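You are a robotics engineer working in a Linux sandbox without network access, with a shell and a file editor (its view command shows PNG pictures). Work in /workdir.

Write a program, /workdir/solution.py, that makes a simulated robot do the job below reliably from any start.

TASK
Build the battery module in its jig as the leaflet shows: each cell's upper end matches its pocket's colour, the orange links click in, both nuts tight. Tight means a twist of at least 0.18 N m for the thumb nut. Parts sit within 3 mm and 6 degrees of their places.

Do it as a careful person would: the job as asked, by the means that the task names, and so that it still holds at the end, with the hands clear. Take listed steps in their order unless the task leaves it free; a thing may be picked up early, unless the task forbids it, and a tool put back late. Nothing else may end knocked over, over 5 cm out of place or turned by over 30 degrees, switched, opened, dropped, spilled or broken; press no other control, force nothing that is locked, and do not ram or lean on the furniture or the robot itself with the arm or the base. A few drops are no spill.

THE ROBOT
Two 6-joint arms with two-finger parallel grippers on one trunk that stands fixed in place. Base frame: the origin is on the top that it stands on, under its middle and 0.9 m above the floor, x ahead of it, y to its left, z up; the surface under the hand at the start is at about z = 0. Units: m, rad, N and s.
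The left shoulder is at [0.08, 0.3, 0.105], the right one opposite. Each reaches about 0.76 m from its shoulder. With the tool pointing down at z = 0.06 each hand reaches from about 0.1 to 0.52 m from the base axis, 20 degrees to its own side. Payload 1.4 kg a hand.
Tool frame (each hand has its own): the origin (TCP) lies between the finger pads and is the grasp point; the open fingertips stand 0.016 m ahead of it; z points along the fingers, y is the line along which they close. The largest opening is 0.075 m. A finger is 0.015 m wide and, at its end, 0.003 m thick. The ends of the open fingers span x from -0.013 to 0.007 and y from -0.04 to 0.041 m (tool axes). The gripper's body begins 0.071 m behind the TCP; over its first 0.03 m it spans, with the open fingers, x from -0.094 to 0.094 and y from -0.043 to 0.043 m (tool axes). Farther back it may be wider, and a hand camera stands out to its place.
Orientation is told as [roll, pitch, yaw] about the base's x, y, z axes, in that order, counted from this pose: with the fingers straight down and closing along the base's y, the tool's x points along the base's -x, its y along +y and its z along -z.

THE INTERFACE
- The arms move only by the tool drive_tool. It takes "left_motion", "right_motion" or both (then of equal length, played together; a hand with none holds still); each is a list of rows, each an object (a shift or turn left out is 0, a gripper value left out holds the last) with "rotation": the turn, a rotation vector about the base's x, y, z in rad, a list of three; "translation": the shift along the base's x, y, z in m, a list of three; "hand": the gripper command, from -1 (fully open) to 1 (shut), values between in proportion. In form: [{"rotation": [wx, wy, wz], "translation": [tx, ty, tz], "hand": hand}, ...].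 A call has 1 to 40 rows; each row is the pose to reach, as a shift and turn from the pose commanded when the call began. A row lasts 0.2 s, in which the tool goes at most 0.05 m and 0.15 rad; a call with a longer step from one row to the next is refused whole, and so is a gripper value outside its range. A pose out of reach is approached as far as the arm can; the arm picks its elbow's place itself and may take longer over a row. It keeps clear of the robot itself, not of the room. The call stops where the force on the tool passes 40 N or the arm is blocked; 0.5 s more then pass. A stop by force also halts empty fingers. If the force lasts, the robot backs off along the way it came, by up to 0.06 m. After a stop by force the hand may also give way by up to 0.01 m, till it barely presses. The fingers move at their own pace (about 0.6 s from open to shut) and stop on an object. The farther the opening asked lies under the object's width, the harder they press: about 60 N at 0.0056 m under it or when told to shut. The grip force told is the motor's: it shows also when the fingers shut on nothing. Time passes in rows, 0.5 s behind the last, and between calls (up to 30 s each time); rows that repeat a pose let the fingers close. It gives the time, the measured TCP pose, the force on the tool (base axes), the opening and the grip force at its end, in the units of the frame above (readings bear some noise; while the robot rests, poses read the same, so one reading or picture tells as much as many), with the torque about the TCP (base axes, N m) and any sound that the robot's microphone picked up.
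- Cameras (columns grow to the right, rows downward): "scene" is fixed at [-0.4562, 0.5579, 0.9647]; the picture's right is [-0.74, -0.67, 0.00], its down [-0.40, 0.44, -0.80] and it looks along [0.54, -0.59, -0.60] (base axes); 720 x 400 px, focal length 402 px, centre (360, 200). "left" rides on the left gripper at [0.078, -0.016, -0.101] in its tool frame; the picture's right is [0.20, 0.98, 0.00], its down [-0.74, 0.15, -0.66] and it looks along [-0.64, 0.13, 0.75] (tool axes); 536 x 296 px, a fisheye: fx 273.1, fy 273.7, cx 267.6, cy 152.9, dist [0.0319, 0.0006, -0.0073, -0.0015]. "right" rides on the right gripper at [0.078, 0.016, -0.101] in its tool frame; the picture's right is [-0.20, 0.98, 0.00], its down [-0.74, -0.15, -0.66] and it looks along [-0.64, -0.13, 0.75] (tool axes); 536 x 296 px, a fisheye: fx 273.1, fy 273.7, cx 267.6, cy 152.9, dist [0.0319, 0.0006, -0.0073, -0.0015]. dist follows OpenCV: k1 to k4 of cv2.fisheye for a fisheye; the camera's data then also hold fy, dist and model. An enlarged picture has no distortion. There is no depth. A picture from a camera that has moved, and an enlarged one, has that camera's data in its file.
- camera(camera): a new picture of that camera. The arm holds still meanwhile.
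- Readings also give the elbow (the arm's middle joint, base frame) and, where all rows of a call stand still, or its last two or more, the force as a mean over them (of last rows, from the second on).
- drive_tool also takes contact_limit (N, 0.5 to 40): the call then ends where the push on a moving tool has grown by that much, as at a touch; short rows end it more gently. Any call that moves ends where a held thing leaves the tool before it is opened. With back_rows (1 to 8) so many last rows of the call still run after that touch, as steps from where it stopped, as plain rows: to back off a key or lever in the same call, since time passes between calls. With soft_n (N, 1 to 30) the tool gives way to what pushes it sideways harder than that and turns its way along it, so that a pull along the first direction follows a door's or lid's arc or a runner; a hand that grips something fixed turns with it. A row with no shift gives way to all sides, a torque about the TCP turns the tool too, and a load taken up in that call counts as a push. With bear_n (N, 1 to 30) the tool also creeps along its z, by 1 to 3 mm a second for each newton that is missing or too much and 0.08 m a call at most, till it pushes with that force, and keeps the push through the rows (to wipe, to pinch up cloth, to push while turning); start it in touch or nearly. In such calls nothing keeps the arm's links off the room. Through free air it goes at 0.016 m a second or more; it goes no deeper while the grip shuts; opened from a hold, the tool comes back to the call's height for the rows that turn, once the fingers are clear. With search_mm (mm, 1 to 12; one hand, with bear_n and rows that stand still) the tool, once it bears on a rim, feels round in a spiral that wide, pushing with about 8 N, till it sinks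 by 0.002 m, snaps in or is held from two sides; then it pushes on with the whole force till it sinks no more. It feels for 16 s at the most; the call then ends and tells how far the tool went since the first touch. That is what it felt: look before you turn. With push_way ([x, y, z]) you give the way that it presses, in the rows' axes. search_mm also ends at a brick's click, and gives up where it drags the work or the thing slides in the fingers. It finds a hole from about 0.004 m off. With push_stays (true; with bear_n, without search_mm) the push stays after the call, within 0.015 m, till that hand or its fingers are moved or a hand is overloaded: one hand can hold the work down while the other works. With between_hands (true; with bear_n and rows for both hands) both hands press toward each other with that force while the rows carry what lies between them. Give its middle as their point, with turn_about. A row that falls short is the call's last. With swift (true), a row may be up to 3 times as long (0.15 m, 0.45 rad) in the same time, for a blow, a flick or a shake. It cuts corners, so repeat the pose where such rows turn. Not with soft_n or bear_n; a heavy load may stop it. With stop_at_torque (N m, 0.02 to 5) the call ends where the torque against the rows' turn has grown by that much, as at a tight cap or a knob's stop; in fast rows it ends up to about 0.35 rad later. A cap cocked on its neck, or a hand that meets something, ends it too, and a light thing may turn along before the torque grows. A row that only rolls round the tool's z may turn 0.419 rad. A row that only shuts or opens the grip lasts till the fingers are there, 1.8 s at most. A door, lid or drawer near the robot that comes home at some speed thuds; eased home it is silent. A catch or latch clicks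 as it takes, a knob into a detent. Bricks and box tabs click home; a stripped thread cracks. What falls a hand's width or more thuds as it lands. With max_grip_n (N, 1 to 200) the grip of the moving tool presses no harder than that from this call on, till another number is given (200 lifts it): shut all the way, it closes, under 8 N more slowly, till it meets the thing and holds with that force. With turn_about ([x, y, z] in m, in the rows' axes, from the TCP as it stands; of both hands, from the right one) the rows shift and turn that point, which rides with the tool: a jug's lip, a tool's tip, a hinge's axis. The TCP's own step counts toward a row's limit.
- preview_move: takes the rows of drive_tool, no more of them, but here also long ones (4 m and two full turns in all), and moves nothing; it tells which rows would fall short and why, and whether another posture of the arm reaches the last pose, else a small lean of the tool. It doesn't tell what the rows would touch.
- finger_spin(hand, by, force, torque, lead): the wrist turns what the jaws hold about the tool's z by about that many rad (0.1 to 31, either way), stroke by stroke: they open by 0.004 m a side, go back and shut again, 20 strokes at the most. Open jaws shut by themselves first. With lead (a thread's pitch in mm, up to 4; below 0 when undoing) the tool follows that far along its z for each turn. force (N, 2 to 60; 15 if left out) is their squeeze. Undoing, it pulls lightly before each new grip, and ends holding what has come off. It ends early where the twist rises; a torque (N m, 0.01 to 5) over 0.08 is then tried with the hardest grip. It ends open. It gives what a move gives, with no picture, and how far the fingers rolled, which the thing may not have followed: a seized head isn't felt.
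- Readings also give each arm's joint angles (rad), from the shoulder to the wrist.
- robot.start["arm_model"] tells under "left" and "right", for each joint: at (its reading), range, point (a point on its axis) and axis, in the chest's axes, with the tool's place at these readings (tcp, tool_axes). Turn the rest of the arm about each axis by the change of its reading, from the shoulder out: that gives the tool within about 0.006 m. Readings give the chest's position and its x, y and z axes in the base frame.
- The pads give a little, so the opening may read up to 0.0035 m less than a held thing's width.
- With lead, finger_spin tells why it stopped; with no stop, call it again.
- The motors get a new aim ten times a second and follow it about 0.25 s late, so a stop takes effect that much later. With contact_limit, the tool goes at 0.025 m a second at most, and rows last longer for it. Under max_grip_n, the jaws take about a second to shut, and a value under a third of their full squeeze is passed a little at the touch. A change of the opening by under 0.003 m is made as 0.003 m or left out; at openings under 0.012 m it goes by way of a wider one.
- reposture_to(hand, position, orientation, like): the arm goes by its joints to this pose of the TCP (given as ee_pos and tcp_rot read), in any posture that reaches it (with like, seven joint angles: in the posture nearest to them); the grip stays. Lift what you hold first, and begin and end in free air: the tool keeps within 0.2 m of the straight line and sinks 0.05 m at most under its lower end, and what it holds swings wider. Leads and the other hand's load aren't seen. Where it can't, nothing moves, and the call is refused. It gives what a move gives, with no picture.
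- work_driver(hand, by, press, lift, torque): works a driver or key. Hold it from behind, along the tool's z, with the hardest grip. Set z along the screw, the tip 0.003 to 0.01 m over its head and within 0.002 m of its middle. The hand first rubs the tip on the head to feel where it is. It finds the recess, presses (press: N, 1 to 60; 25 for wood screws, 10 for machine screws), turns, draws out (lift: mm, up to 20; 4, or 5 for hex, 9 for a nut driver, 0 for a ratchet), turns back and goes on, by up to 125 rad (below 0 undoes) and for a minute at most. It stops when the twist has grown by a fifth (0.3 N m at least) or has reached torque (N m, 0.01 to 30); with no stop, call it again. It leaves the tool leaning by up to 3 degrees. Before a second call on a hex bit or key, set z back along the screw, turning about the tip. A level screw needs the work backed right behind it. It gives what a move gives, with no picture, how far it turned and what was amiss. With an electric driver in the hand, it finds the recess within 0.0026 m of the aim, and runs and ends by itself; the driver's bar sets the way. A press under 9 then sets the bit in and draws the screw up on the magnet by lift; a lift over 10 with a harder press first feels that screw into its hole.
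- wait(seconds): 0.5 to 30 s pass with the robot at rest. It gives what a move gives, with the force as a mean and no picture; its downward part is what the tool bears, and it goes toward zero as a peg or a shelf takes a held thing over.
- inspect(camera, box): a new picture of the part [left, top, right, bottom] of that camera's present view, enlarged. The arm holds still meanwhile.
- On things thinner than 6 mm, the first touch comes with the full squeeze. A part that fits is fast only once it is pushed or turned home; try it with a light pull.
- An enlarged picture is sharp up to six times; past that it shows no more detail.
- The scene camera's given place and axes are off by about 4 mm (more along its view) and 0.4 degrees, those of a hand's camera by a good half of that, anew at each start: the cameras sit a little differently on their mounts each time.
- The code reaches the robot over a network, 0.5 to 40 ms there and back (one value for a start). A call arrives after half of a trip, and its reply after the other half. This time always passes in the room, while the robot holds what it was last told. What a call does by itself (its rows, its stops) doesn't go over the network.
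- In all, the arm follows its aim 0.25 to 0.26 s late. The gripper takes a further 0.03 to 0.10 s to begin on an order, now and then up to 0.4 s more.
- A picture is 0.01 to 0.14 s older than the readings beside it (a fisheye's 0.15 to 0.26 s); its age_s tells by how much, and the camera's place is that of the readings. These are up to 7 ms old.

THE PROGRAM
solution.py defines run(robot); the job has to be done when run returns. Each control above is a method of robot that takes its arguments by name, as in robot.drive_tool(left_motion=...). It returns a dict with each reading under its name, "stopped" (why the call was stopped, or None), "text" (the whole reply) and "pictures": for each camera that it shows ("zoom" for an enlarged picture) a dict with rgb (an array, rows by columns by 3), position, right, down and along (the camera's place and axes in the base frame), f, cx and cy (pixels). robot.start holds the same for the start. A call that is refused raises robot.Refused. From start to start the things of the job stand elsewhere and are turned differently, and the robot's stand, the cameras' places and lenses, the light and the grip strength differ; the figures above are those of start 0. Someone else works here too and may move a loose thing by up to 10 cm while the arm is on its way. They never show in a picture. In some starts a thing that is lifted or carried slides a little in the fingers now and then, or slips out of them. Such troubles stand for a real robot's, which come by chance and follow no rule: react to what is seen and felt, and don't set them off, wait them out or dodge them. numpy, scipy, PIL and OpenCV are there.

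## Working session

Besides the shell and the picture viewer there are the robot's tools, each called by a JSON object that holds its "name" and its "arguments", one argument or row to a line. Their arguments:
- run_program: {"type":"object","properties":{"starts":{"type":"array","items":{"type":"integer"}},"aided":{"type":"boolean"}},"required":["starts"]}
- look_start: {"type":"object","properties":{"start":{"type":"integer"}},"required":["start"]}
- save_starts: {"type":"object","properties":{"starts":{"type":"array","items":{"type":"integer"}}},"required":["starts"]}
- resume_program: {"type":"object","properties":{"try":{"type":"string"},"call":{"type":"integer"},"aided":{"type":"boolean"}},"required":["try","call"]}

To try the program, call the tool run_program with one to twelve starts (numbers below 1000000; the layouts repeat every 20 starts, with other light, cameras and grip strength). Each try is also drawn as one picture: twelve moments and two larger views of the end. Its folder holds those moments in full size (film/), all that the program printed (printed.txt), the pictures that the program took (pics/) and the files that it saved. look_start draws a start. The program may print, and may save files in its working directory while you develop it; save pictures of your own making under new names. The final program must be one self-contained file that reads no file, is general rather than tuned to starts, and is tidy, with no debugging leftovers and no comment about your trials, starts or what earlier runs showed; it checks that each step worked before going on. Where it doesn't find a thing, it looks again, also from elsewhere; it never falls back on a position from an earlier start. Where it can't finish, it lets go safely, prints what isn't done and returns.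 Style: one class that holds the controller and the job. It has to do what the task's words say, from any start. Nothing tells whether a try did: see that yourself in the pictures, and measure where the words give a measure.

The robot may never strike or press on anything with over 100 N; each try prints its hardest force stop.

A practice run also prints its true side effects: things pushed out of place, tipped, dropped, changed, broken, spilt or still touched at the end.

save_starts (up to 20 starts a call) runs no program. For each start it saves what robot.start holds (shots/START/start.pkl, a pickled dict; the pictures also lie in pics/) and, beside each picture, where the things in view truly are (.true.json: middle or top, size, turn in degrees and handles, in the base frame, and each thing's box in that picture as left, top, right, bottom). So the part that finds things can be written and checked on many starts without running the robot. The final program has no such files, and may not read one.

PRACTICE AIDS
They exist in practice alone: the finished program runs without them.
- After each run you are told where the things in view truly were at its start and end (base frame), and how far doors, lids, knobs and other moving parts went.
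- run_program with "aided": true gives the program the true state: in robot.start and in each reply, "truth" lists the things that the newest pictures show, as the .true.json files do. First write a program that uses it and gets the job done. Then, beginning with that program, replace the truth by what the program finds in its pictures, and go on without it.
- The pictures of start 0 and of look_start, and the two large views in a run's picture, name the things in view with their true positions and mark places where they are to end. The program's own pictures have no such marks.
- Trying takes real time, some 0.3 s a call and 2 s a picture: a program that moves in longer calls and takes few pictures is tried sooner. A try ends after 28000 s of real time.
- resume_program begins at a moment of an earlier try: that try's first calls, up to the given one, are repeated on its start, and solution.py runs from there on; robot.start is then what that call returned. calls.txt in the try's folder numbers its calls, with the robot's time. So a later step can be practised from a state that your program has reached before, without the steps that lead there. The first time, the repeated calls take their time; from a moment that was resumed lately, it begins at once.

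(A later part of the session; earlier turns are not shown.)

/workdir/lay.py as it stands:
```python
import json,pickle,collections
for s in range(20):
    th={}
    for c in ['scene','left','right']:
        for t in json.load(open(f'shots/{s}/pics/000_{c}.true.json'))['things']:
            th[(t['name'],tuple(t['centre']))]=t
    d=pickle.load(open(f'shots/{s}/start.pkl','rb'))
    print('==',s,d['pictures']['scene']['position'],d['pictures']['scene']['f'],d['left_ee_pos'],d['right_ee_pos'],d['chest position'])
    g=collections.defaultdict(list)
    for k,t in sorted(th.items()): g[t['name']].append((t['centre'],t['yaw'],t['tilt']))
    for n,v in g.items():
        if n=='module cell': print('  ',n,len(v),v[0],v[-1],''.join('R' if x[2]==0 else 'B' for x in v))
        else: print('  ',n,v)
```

View /workdir/pics/all_scene.png

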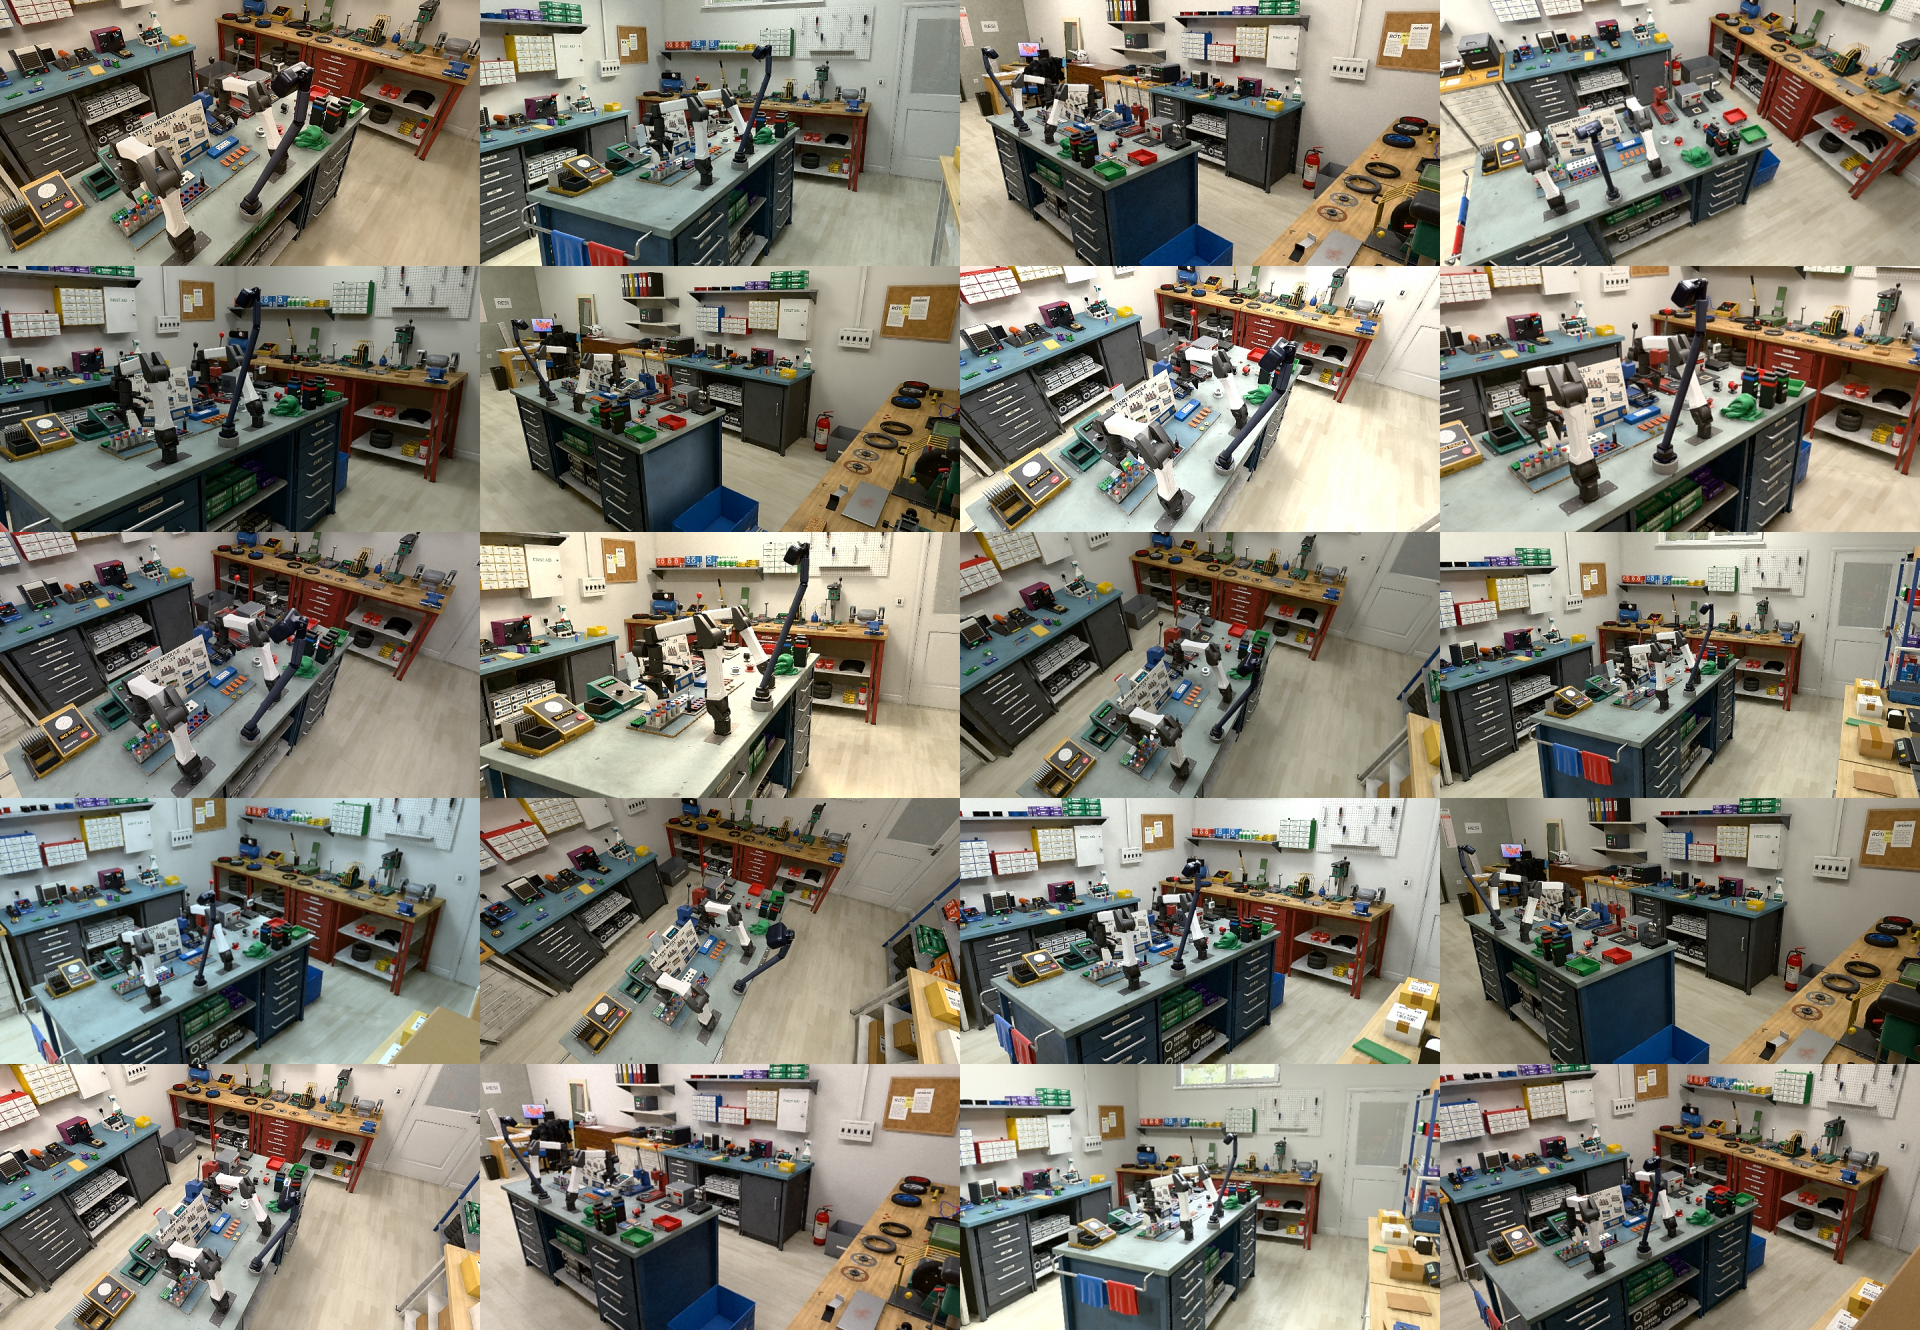

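View /workdir/pics/all_left.png

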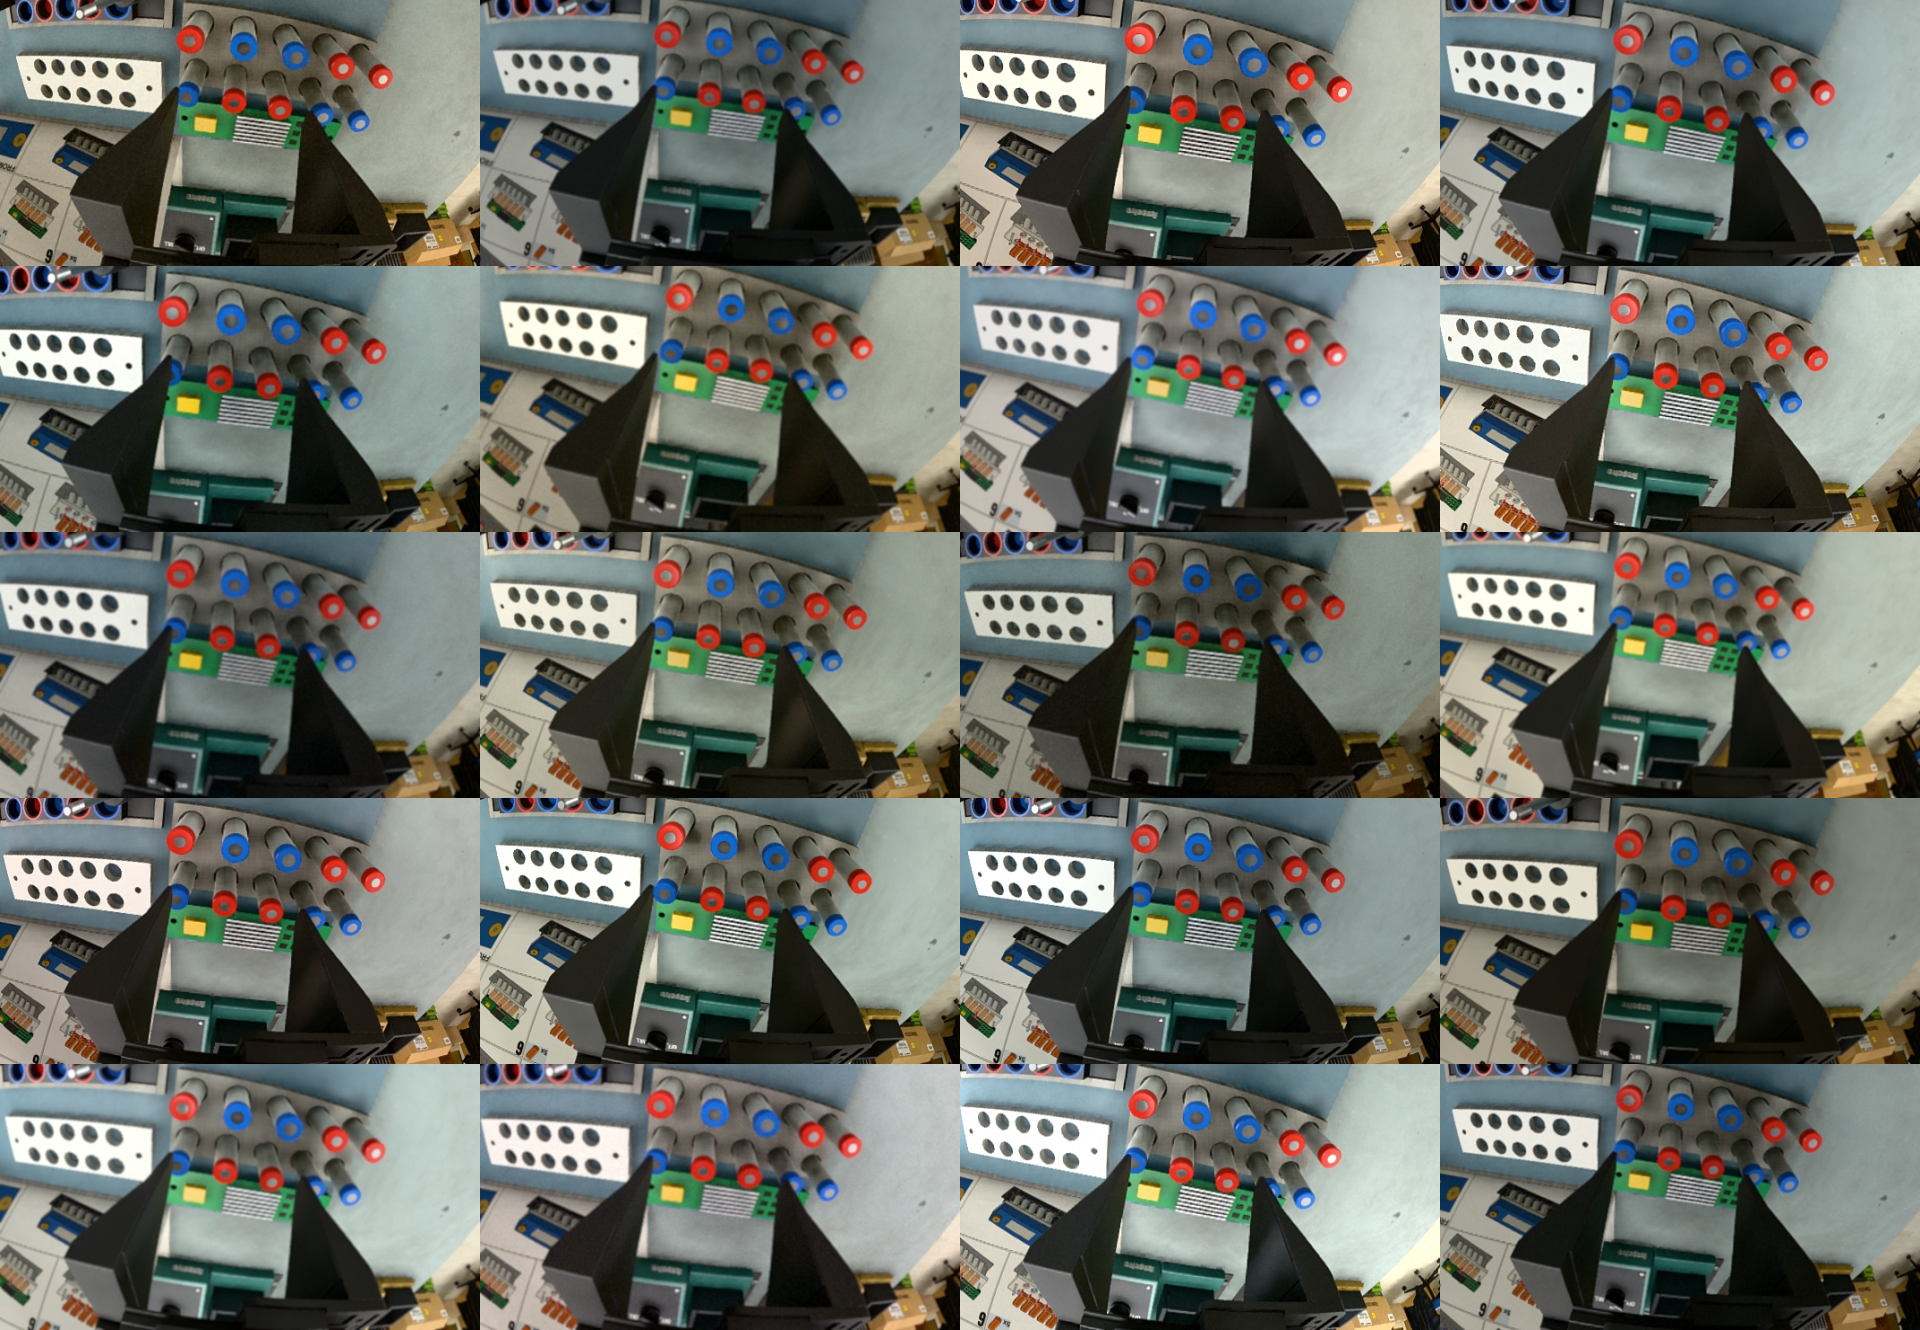

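```bash
cd /workdir; cat > solution.py <<'E'
import numpy as np, pickle
from scipy.spatial.transform import Rotation as Rot
R0=np.diag([-1.,1,-1])
def rpy2R(r): return Rot.from_euler('xyz',r).as_matrix()@R0
class A:
    def __init__(s,robot):
        s.r=robot; s.last=robot.start
        s.cmd={h:(np.array(robot.start[h+'_ee_pos']),rpy2R(robot.start[h+'_tcp_rot'])) for h in('left','right')}
    def move(s,h,p,rpy,hand=None,**k):
        p0,Q0=s.cmd[h]; Q=rpy2R(rpy); d=np.array(p)-p0; w=Rot.from_matrix(Q@Q0.T).as_rotvec()
        n=int(max(np.ceil(np.linalg.norm(d)/.03),np.ceil(np.linalg.norm(w)/.12),1))
        rows=[dict(translation=list(d*i/n),rotation=list(w*i/n)) for i in range(1,n+1)]
        if hand is not None:
            for r in rows:r['hand']=hand
        s.last=s.r.drive_tool(**{h+'_motion':rows},**k); s.cmd[h]=(np.array(p),Q)
        print(h,p,rpy,'->',s.last[h+'_ee_pos'],s.last[h+'_tcp_rot'],s.last['stopped'],list(s.last['pictures']) if 'pictures' in s.last else None)
        return s.last
def run(robot):
    a=A(robot)
    r=robot.inspect(camera='scene',box=[160,130,340,290]); print(r['text']); print({k:v for k,v in r['pictures']['zoom'].items() if k!='rgb'},r['pictures']['zoom']['rgb'].shape)
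    r=a.move('left',[.28,.30,.20],[0,0,0]); print(r['text']); print(r.keys())
    r=a.move('right',[.28,-.30,.20],[0,0,0])
    robot.inspect(camera='scene',box=[190,140,320,260])
    robot.inspect(camera='scene',box=[160,190,400,380])
    robot.camera(camera='left');robot.camera(camera='right')
    a.move('left',[.25,.13,.20],[0,0,0]);r=robot.camera(camera='left')
    r=robot.inspect(camera='left',box=[130,0,400,150]);print(r['text']); print({k:v for k,v in r['pictures']['zoom'].items() if k!='rgb'},r['pictures']['zoom']['rgb'].shape)
    a.move('right',[.25,-.17,.20],[0,0,0]);robot.camera(camera='right')
    robot.inspect(camera='right',box=[130,0,400,150])
    a.move('left',[.28,.10,.20],[0,-.6,0]);robot.camera(camera='left')
    robot.inspect(camera='left',box=[60,0,400,190])
    a.move('left',[.28,.3,.20],[0,0,0])
    a.move('right',[.28,-.05,.20],[0,-.6,0]);robot.camera(camera='right')
    robot.inspect(camera='right',box=[130,0,470,190])
E
```

```text
(no output)
```

{"name": "run_program", "arguments": {
  "starts": [0],
  "aided": true
}}

```text
start 0: the program ran to its end; ended at 11 s after 20 calls; force stops 0; side effects: none; picture: runs/003_start0/film.png
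truly, at the start (base frame, m): module cell middle [0.284, 0.401, 0.045], turned -90.0 degrees; module cell middle [0.284, 0.329, 0.045], turned -90.0 degrees; module cell middle [0.284, 0.365, 0.045], turned -90.0 degrees; module cell middle [0.284, 0.293, 0.045], turned -90.0 degrees; module cell middle [0.284, 0.257, 0.045], turned -90.0 degrees; module cell middle [0.328, 0.401, 0.045], turned -90.0 degrees; module cell middle [0.328, 0.329, 0.045], turned -90.0 degrees; module cell middle [0.328, 0.365, 0.045], turned -90.0 degrees; module cell middle [0.328, 0.293, 0.045], turned -90.0 degrees; module cell middle [0.328, 0.257, 0.045], turned -90.0 degrees; upper cell holder middle [0.356, 0.127, 0.018], turned -90.0 degrees; protection board middle [0.386, 0.329, 0.023], turned -90.0 degrees; module lid middle [0.382, -0.214, 0.026], turned -90.0 degrees; cell link middle [0.286, -0.132, 0.019], turned -90.0 degrees; cell link middle [0.286, -0.17, 0.019], turned -90.0 degrees; cell link middle [0.286, -0.208, 0.019], turned -90.0 degrees
truly, at the end (base frame, m): module cell middle [0.284, 0.401, 0.045], turned -90.0 degrees; module cell middle [0.284, 0.329, 0.045], turned -90.0 degrees; module cell middle [0.284, 0.365, 0.045], turned -90.0 degrees; module cell middle [0.284, 0.293, 0.045], turned -90.0 degrees; module cell middle [0.284, 0.257, 0.045], turned -90.0 degrees; module cell middle [0.328, 0.401, 0.045], turned -90.0 degrees; module cell middle [0.328, 0.329, 0.045], turned -90.0 degrees; module cell middle [0.328, 0.365, 0.045], turned -90.0 degrees; module cell middle [0.328, 0.293, 0.045], turned -90.0 degrees; module cell middle [0.328, 0.257, 0.045], turned -90.0 degrees; upper cell holder middle [0.356, 0.127, 0.018], turned -90.0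 degrees; protection board middle [0.386, 0.329, 0.023], turned -90.0 degrees; module lid middle [0.382, -0.214, 0.026], turned -90.0 degrees; cell link middle [0.286, -0.132, 0.019], turned -90.0 degrees; cell link middle [0.286, -0.17, 0.019], turned -90.0 degrees; cell link middle [0.286, -0.208, 0.019], turned -90.0 degrees
 0.    ]), 'down': array([-0.403 ,  0.442 , -0.8014]), 'along': array([ 0.5399, -0.5922, -0.5981]), 'f': 1006.3, 'cx': 635.0, 'cy': 175.0, 'age_s': 0.054} (400, 720, 3)
left [0.28, 0.3, 0.2] [0, 0, 0] -> [0.2872, 0.2992, 0.1763] [0.0, 0.007, 0.0] None []
clock: 1.2
left_ee_pos: [0.2872, 0.2992, 0.1763]
left_tcp_rot: [0.0, 0.007, 0.0]
left_wrist_force: [-0.3, -0.1, -1.5]
left_wrist_torque: [0.0, 0.02, 0.04]
left_width: 0.075
left_grasp_force: 0.1
left_joint angles: [0.003, 0.021, 0.0, 1.602, 1.527, 1.571, 0.002]
left_elbow: [0.085, 0.3, 0.3689]
left hand out of reach, approached as far as the arm can: row 3 (row 3: joint 4 at its end (1 is at the shoulder); short by 0.023 m and 0.0 rad)
right_ee_pos: [0.3987, -0.2967, 0.1192]
right_tcp_rot: [0.005, 0.026, 0.004]
right_wrist_force: [-1.4, 0.2, -0.3]
right_wrist_torque: [-0.04, -0.01, -0.04]
right_width: 0.075
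right_grasp_force: 0.0
right_joint angles: [0.007, 0.461, 0.0, 1.285, 1.424, 1.566, 0.003]
right_elbow: [0.1971, -0.2989, 0.342]
left joints allow a turn about the tool's z of: [1.396, -1.396]
chest position: [-0.0001, 0.0, 0.1049]
chest axes: [[1.0, 0.0, 0.0], [0.0, 1.0, 0.0], [0.0, 0.0, 1.0]]
dict_keys(['stopped', 'text', 'clock', 'left_ee_pos', 'left_tcp_rot', 'left_wrist_force', 'left_wrist_torque', 'left_width', 'left_grasp_force', 'left_joint angles', 'left_elbow', 'left hand out of reach, approached as far as the arm can', 'right_ee_pos', 'right_tcp_rot', 'right_wrist_force', 'right_wrist_torque', 'right_width', 'right_grasp_force', 'right_joint angles', 'right_elbow', "left joints allow a turn about the tool's z of", 'chest position', 'chest axes', 'truth', 'pictures'])
right [0.28, -0.3, 0.2] [0, 0, 0] -> [0.3108, -0.2989, 0.1757] [0.003, 0.006, 0.0] None []
left [0.25, 0.13, 0.2] [0, 0, 0] -> [0.2565, 0.1298, 0.1775] [-0.007, 0.007, 0.0] None []
1.64 times; it has an f, cx and cy of its own
{'position': array([0.179 , 0.1143, 0.2793]), 'right': array([-0.2049,  0.9787, -0.0053]), 'down': array([0.7429, 0.1591, 0.6503]), 'along': array([ 0.6373,  0.1292, -0.7597]), 'f': 448.3, 'cx': 274.0, 'cy': 422.2, 'age_s': 0.181} (536, 536, 3)
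right [0.25, -0.17, 0.2] [0, 0, 0] -> [0.2783, -0.1685, 0.1772] [0.009, 0.009, 0.002] None []
left [0.28, 0.1, 0.2] [0, -0.6, 0] -> [0.2873, 0.0986, 0.1781] [0.0, -0.597, -0.002] None []
left [0.28, 0.3, 0.2] [0, 0, 0] -> [0.2861, 0.301, 0.176] [0.005, 0.0, 0.0] None []
right [0.28, -0.05, 0.2] [0, -0.6, 0] -> [0.308, -0.0474, 0.1811] [0.007, -0.593, -0.002] None []
```

```bash
cd /workdir; ls -R runs/003_start0; cat runs/003_start0/calls.txt; head -c 1500 runs/003_start0/printed.txt
```

```text
runs/003_start0:
calls.txt
film
film.png
pics
printed.txt
solution.py

runs/003_start0/film:
00_0s.png
01_0s.png
02_6s.png
03_6s.png
04_6s.png
05_6s.png
06_11s.png
07_11s.png
08_11s.png
09_11s.png
10_11s.png
11_11s.png

runs/003_start0/pics:
000_left.json
000_left.png
000_right.json
000_right.png
000_scene.json
000_scene.png
001_zoom.json
001_zoom.png
004_zoom.json
004_zoom.png
005_zoom.json
005_zoom.png
006_left.json
006_left.png
007_right.json
007_right.png
009_left.json
009_left.png
010_zoom.json
010_zoom.png
013_right.json
013_right.png
014_zoom.json
014_zoom.png
016_left.json
016_left.png
017_zoom.json
017_zoom.png
021_right.json
021_right.png
022_zoom.json
022_zoom.png
1 0.0 s inspect
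2 1.2 s drive_tool
3 2.5 s drive_tool
4 2.6 s inspect
5 2.6 s inspect
6 2.7 s camera
7 2.7 s camera
8 4.5 s drive_tool
9 4.5 s camera
10 4.5 s inspect
11 6.1 s drive_tool
12 6.1 s camera
13 6.2 s inspect
14 7.7 s drive_tool
15 7.7 s camera
16 7.8 s inspect
17 9.7 s drive_tool
18 11.3 s drive_tool
19 11.3 s camera
20 11.3 s inspect
2.50 times; it has an f, cx and cy of its own
{'position': array([-0.4562,  0.5579,  0.9647]), 'right': array([-0.739 , -0.6737,  0.    ]), 'down': array([-0.403 ,  0.442 , -0.8014]), 'along': array([ 0.5399, -0.5922, -0.5981]), 'f': 1006.3, 'cx': 635.0, 'cy': 175.0, 'age_s': 0.054} (400, 720, 3)
left [0.28, 0.3, 0.2] [0, 0, 0] -> [0.2872, 0.2992, 0.1763] [0.0, 0.007, 0.0] None []
clock: 1.2
left_ee_pos: [0.2872, 0.2992, 0.1763]
left_tcp_rot: [0.0, 0.007, 0.0]
left_wrist_force: [-0.3, -0.1, -1.5]
left_wrist_torque: [0.0, 0.02, 0.04]
left_width: 0.075
left_grasp_force: 0.1
left_joint angles: [0.003, 0.021, 0.0, 1.602, 1.527, 1.571, 0.002]
left_elbow: [0.085, 0.3, 0.3689]
left hand out of reach, approached as far as the arm can: row 3 (row 3: joint 4 at its end (1 is at the shoulder); short by 0.023 m and 0.0 rad)
right_ee_pos: [0.3987, -0.2967, 0.1192]
right_tcp_rot: [0.005, 0.026, 0.004]
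right_wrist_force: [-1.4, 0.2, -0.3]
right_wrist_torque: [-0.04, -0.01, -0.04]
right_width: 0.075
right_grasp_force: 0.0
right_joint angles: [0.007, 0.461, 0.0, 1.285, 1.424, 1.566, 0.003]
right_elbow: [0.1971, -0.2989, 0.342]
left joints allow a turn about the tool's z of: [1.396, -1.396]
chest position: [-0.0001, 0.0, 0.1049]
chest axes: [[1.0, 0.0, 0.0], [0.0, 1.0, 0.0], [0.0, 0.0, 1.0]]
dict_keys(['stopped', 'text', 'clock', 'left_ee_pos', 'left_tcp_rot', 'left_wrist_force', 'left_wrist_torque', 'left_width', 'left_grasp_force', 'left_joint angles', 'left_elbow', 'left hand out of reach, 
```

View /workdir/runs/003_start0/film.png

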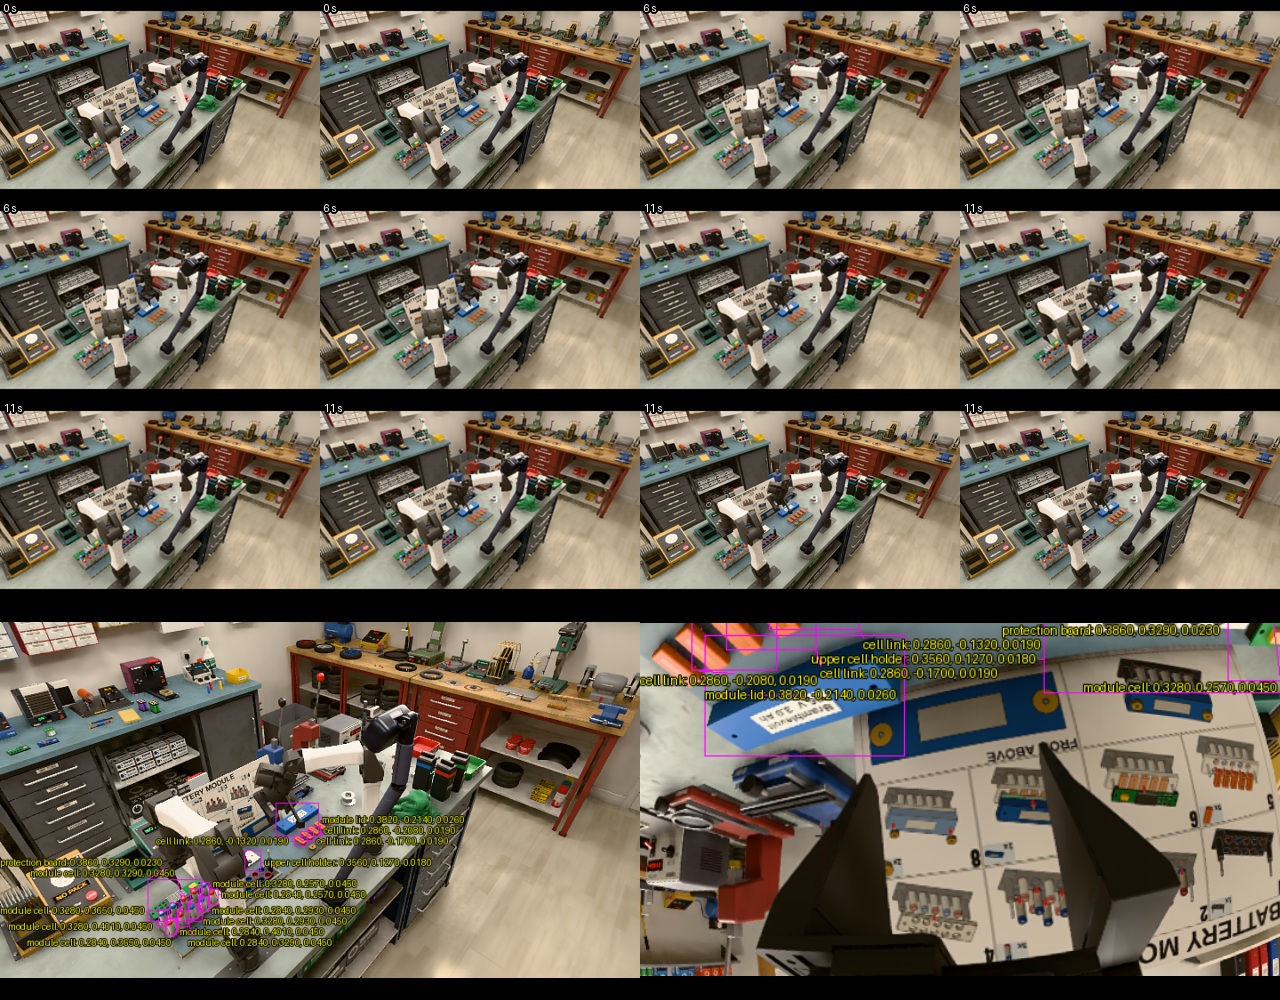

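View /workdir/runs/003_start0/pics/004_zoom.png

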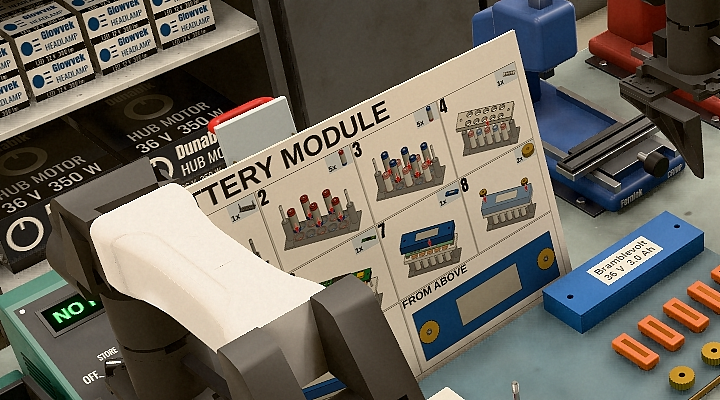

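View /workdir/runs/003_start0/pics/005_zoom.png

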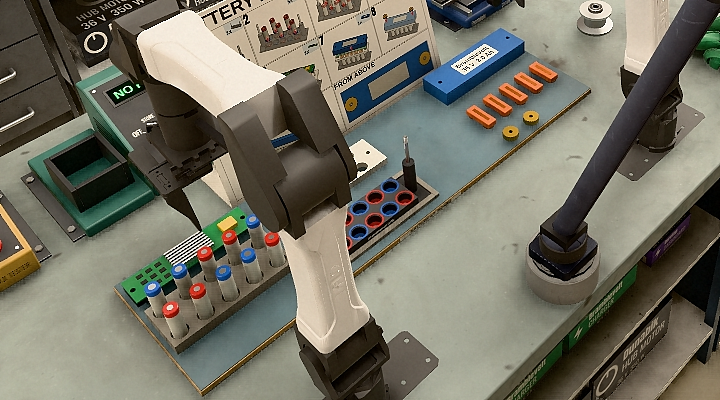

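```bash
cd /workdir; cat > mont.py <<'E'
import sys,cv2,numpy as np
out=sys.argv[1]; cols=int(sys.argv[2]); sc=float(sys.argv[3]); fs=sys.argv[4:]
ims=[cv2.imread(f) for f in fs]
ims=[cv2.resize(i,None,fx=sc,fy=sc,interpolation=cv2.INTER_CUBIC if sc>1 else cv2.INTER_AREA) for i in ims]
H=max(i.shape[0] for i in ims);W=max(i.shape[1] for i in ims)
rows=(len(ims)+cols-1)//cols
m=np.zeros((rows*H,cols*W,3),np.uint8)
for k,i in enumerate(ims):
    r,c=divmod(k,cols); m[r*H:r*H+i.shape[0],c*W:c*W+i.shape[1]]=i
    cv2.putText(m,fs[k].split('/')[-1][:-4],(c*W+3,r*H+14),0,.45,(0,255,255),1)
cv2.imwrite(out,m)
E
P=runs/003_start0/pics; python3 mont.py pics/m.png 2 1.5 $P/006_left.png $P/007_right.png $P/009_left.png $P/013_right.png $P/016_left.png $P/021_right.png; python3 mont.py pics/m2.png 2 1.3 $P/010_zoom.png $P/014_zoom.png $P/017_zoom.png $P/022_zoom.png
```

```text
(no output)
```

View /workdir/pics/m.png

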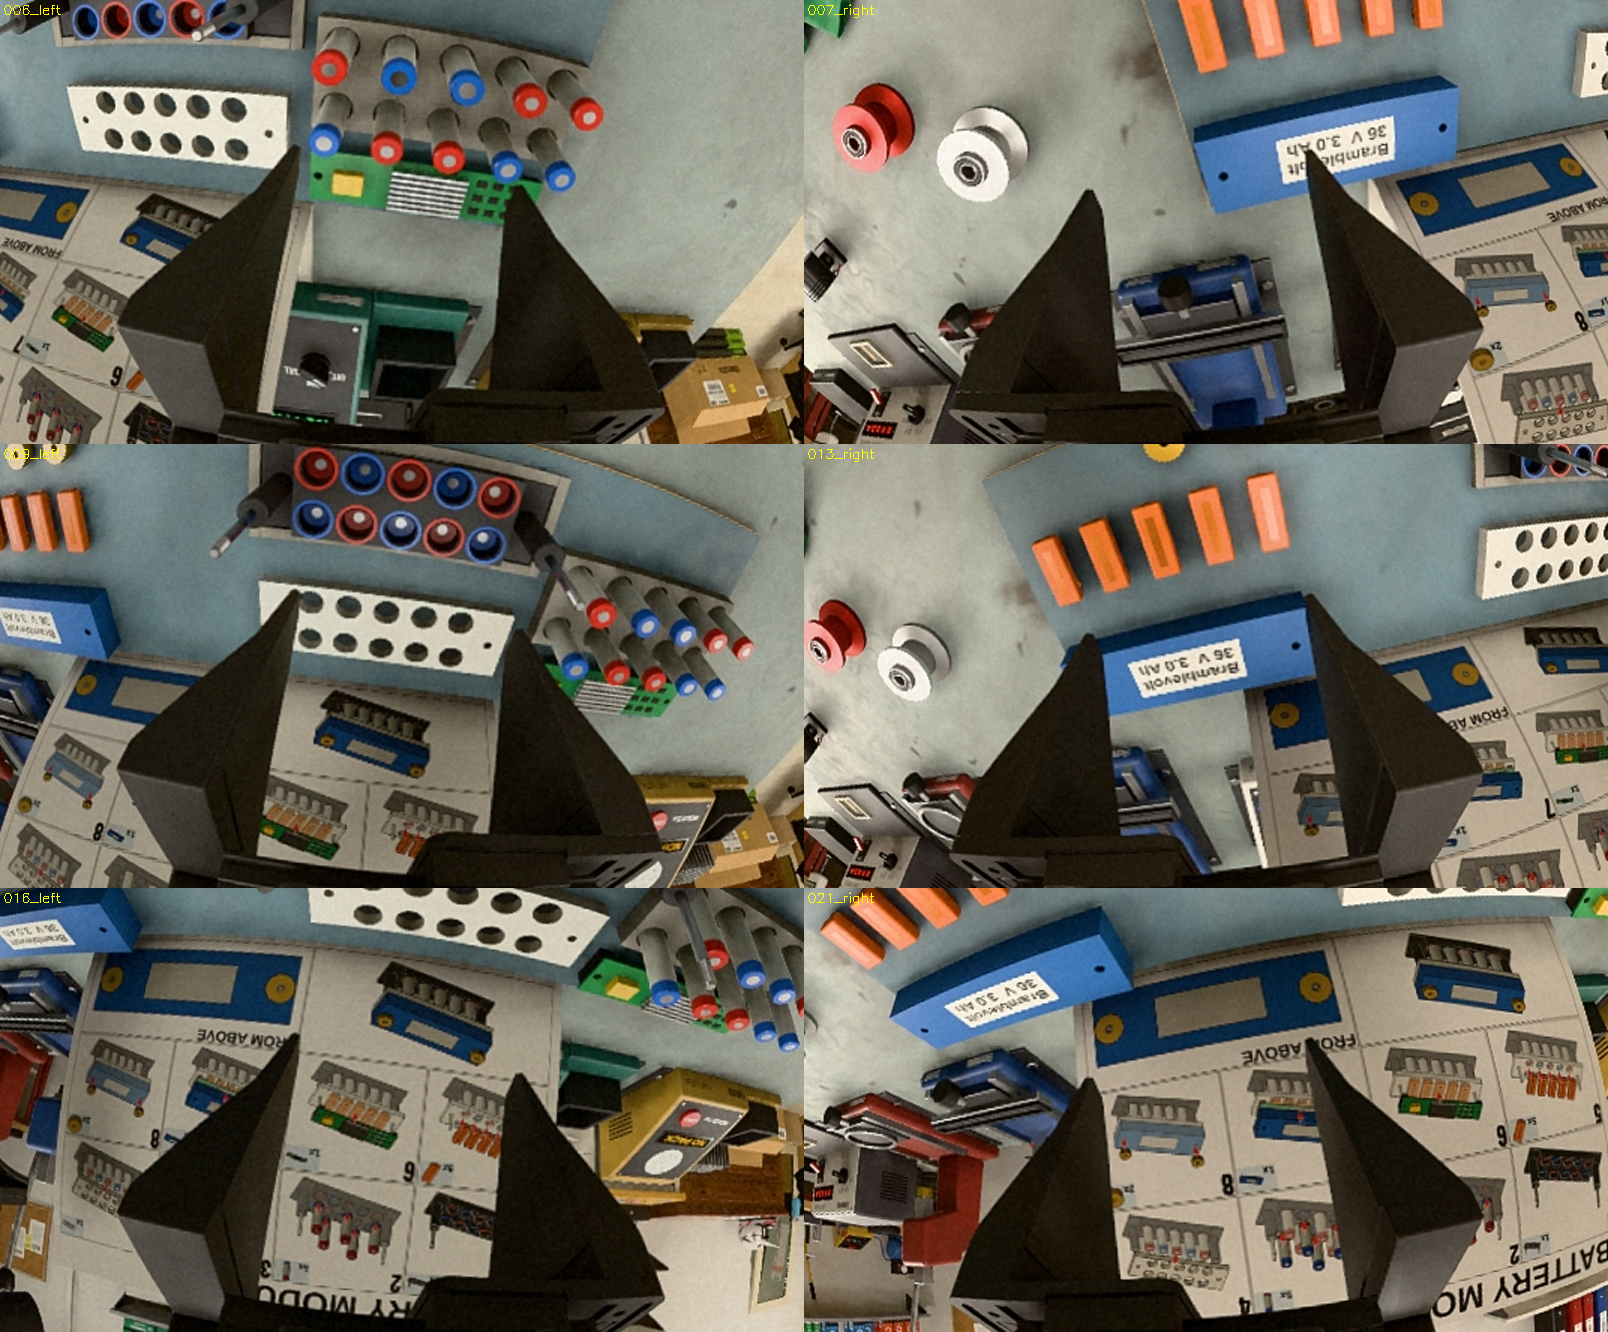

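View /workdir/pics/m2.png

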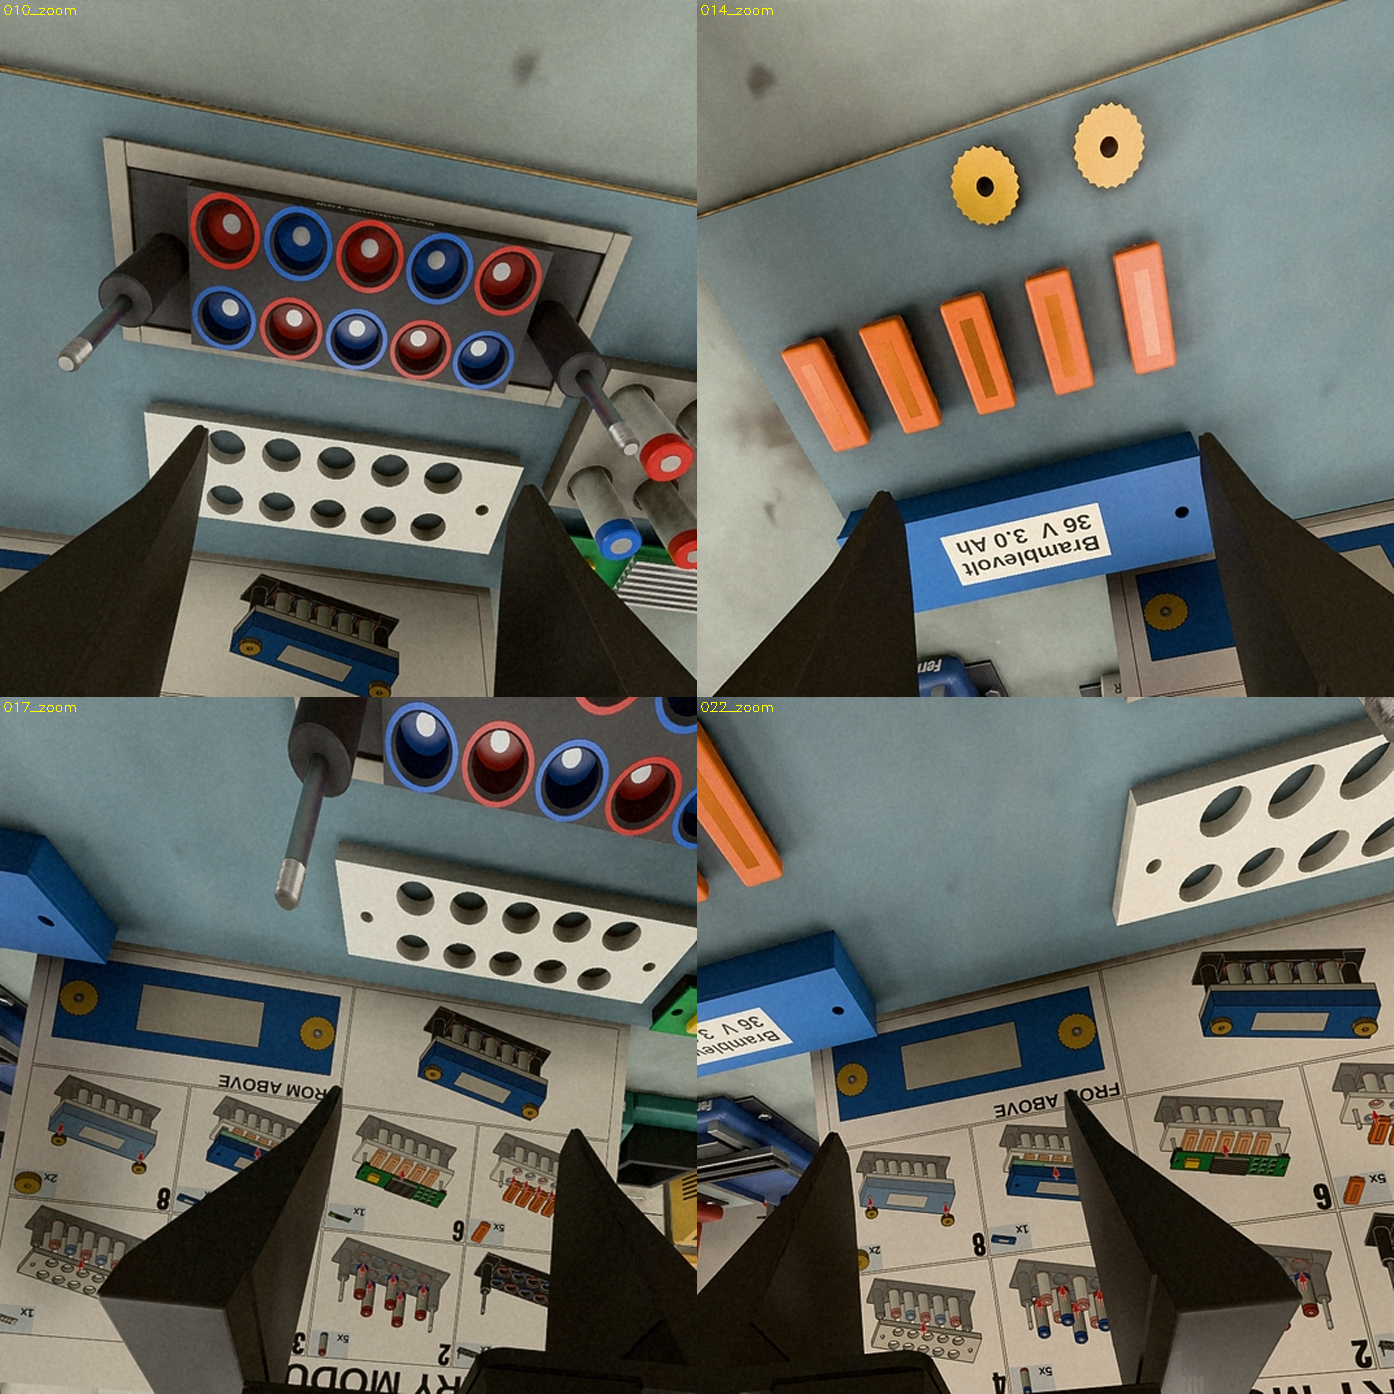

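```bash
cd /workdir; cat > solution.py <<'E'
import numpy as np, pickle, os, time
from scipy.spatial.transform import Rotation as Rot
R0=np.diag([-1.,1,-1])
def rpy2R(r): return Rot.from_euler('xyz',r).as_matrix()@R0
class A:
    def __init__(s,robot):
        s.r=robot; s.last=robot.start; s.log=[]
        s.cmd={h:(np.array(robot.start[h+'_ee_pos']),rpy2R(robot.start[h+'_tcp_rot'])) for h in('left','right')}
    def move(s,h,p,rpy,hand=None,**k):
        p0,Q0=s.cmd[h]; Q=rpy2R(rpy); d=np.array(p)-p0; w=Rot.from_matrix(Q@Q0.T).as_rotvec()
        n=int(max(np.ceil(np.linalg.norm(d)/.03),np.ceil(np.linalg.norm(w)/.12),1))
        rows=[dict(translation=list(d*i/n),rotation=list(w*i/n)) for i in range(1,n+1)]
        if hand is not None:
            for r in rows:r['hand']=hand
        s.last=s.r.drive_tool(**{h+'_motion':rows},**k); s.cmd[h]=(np.array(p),Q)
        print(h,p,rpy,'->',s.last[h+'_ee_pos'],s.last[h+'_tcp_rot'],s.last[h+'_wrist_force'],s.last['stopped'],[l for l in s.last['text'].split('\n') if 'reach' in l])
        return s.last
    def look(s,h,box):
        t=time.time()
        r=s.r.inspect(camera=h,box=box); z=r['pictures']['zoom']
        print('  look',len(s.log),box,z['rgb'].shape,z['f'],z['cx'],z['cy'],round(time.time()-t,2))
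        s.log.append(dict(h=h,pic=z,box=box,read={k:v for k,v in s.last.items() if k!='pictures'}))
        return r
def run(robot):
    print(os.getcwd(),os.path.exists('/workdir/lay.py'))
    a=A(robot)
    a.move('left',[.30,.30,.165],[0,0,0])
    r=a.look('left',[130,0,400,150]);print(r.keys())
    a.look('left',[0,0,536,296])
    try:a.look('left',[100,-60,436,200])
    except Exception as e:print(e)
    a.move('left',[.26,.32,.165],[0,0,0]);a.look('left',[160,20,400,150])
    a.move('left',[.24,.13,.165],[0,0,0]);a.look('left',[130,0,400,150])
    a.move('left',[.20,.13,.165],[0,0,0]);a.look('left',[130,0,400,150])
    a.move('left',[.27,.13,.165],[0,0,-1.57]);a.look('left',[130,0,400,150])
    a.move('left',[.30,.20,.165],[0,0,-1.57]);a.look('left',[130,0,400,150])
    a.move('left',[.27,.10,.165],[0,0,-.8]);a.look('left',[130,0,400,150])
    a.move('left',[.25,.10,.165],[0,0,.8]);a.look('left',[130,0,400,150])
    a.move('left',[.28,.10,.21],[0,-.8,0]);a.look('left',[100,60,400,250])
    a.look('left',[200,100,380,200])
    a.move('left',[.28,.10,.24],[0,-1.0,0]);a.look('left',[200,70,380,190])
    a.move('left',[.28,.0,.24],[0,-1.0,0]);a.look('left',[200,70,380,190])
    a.move('left',[.28,.0,.20],[0,-.7,0]);a.look('left',[200,70,380,190])
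    a.move('left',[.26,.3,.165],[0,0,0])
    a.move('right',[.28,-.21,.16],[0,0,0]);a.look('right',[130,0,400,150])
    a.move('right',[.24,-.21,.12],[0,0,0]);a.look('right',[130,0,400,150])
    a.move('right',[.24,-.19,.07],[0,0,0]);a.look('right',[130,0,400,150])
    a.move('right',[.28,-.16,.10],[0,0,1.57]);a.look('right',[130,0,400,150])
    a.move('right',[.28,-.08,.06],[0,0,1.57]);a.look('right',[130,0,400,150])
    a.move('right',[.26,-.06,.06],[0,0,0])
    a.move('right',[.26,-.06,.04],[0,-.6,-.5]);a.look('right',[0,0,268,200])
    a.move('right',[.26,-.06,.04],[0,-.8,.5]);a.look('right',[268,0,536,200])
    a.move('right',[.26,-.15,.14],[0,0,0])
    pickle.dump(a.log,open('log.pkl','wb'))
E
```

```text
(no output)
```

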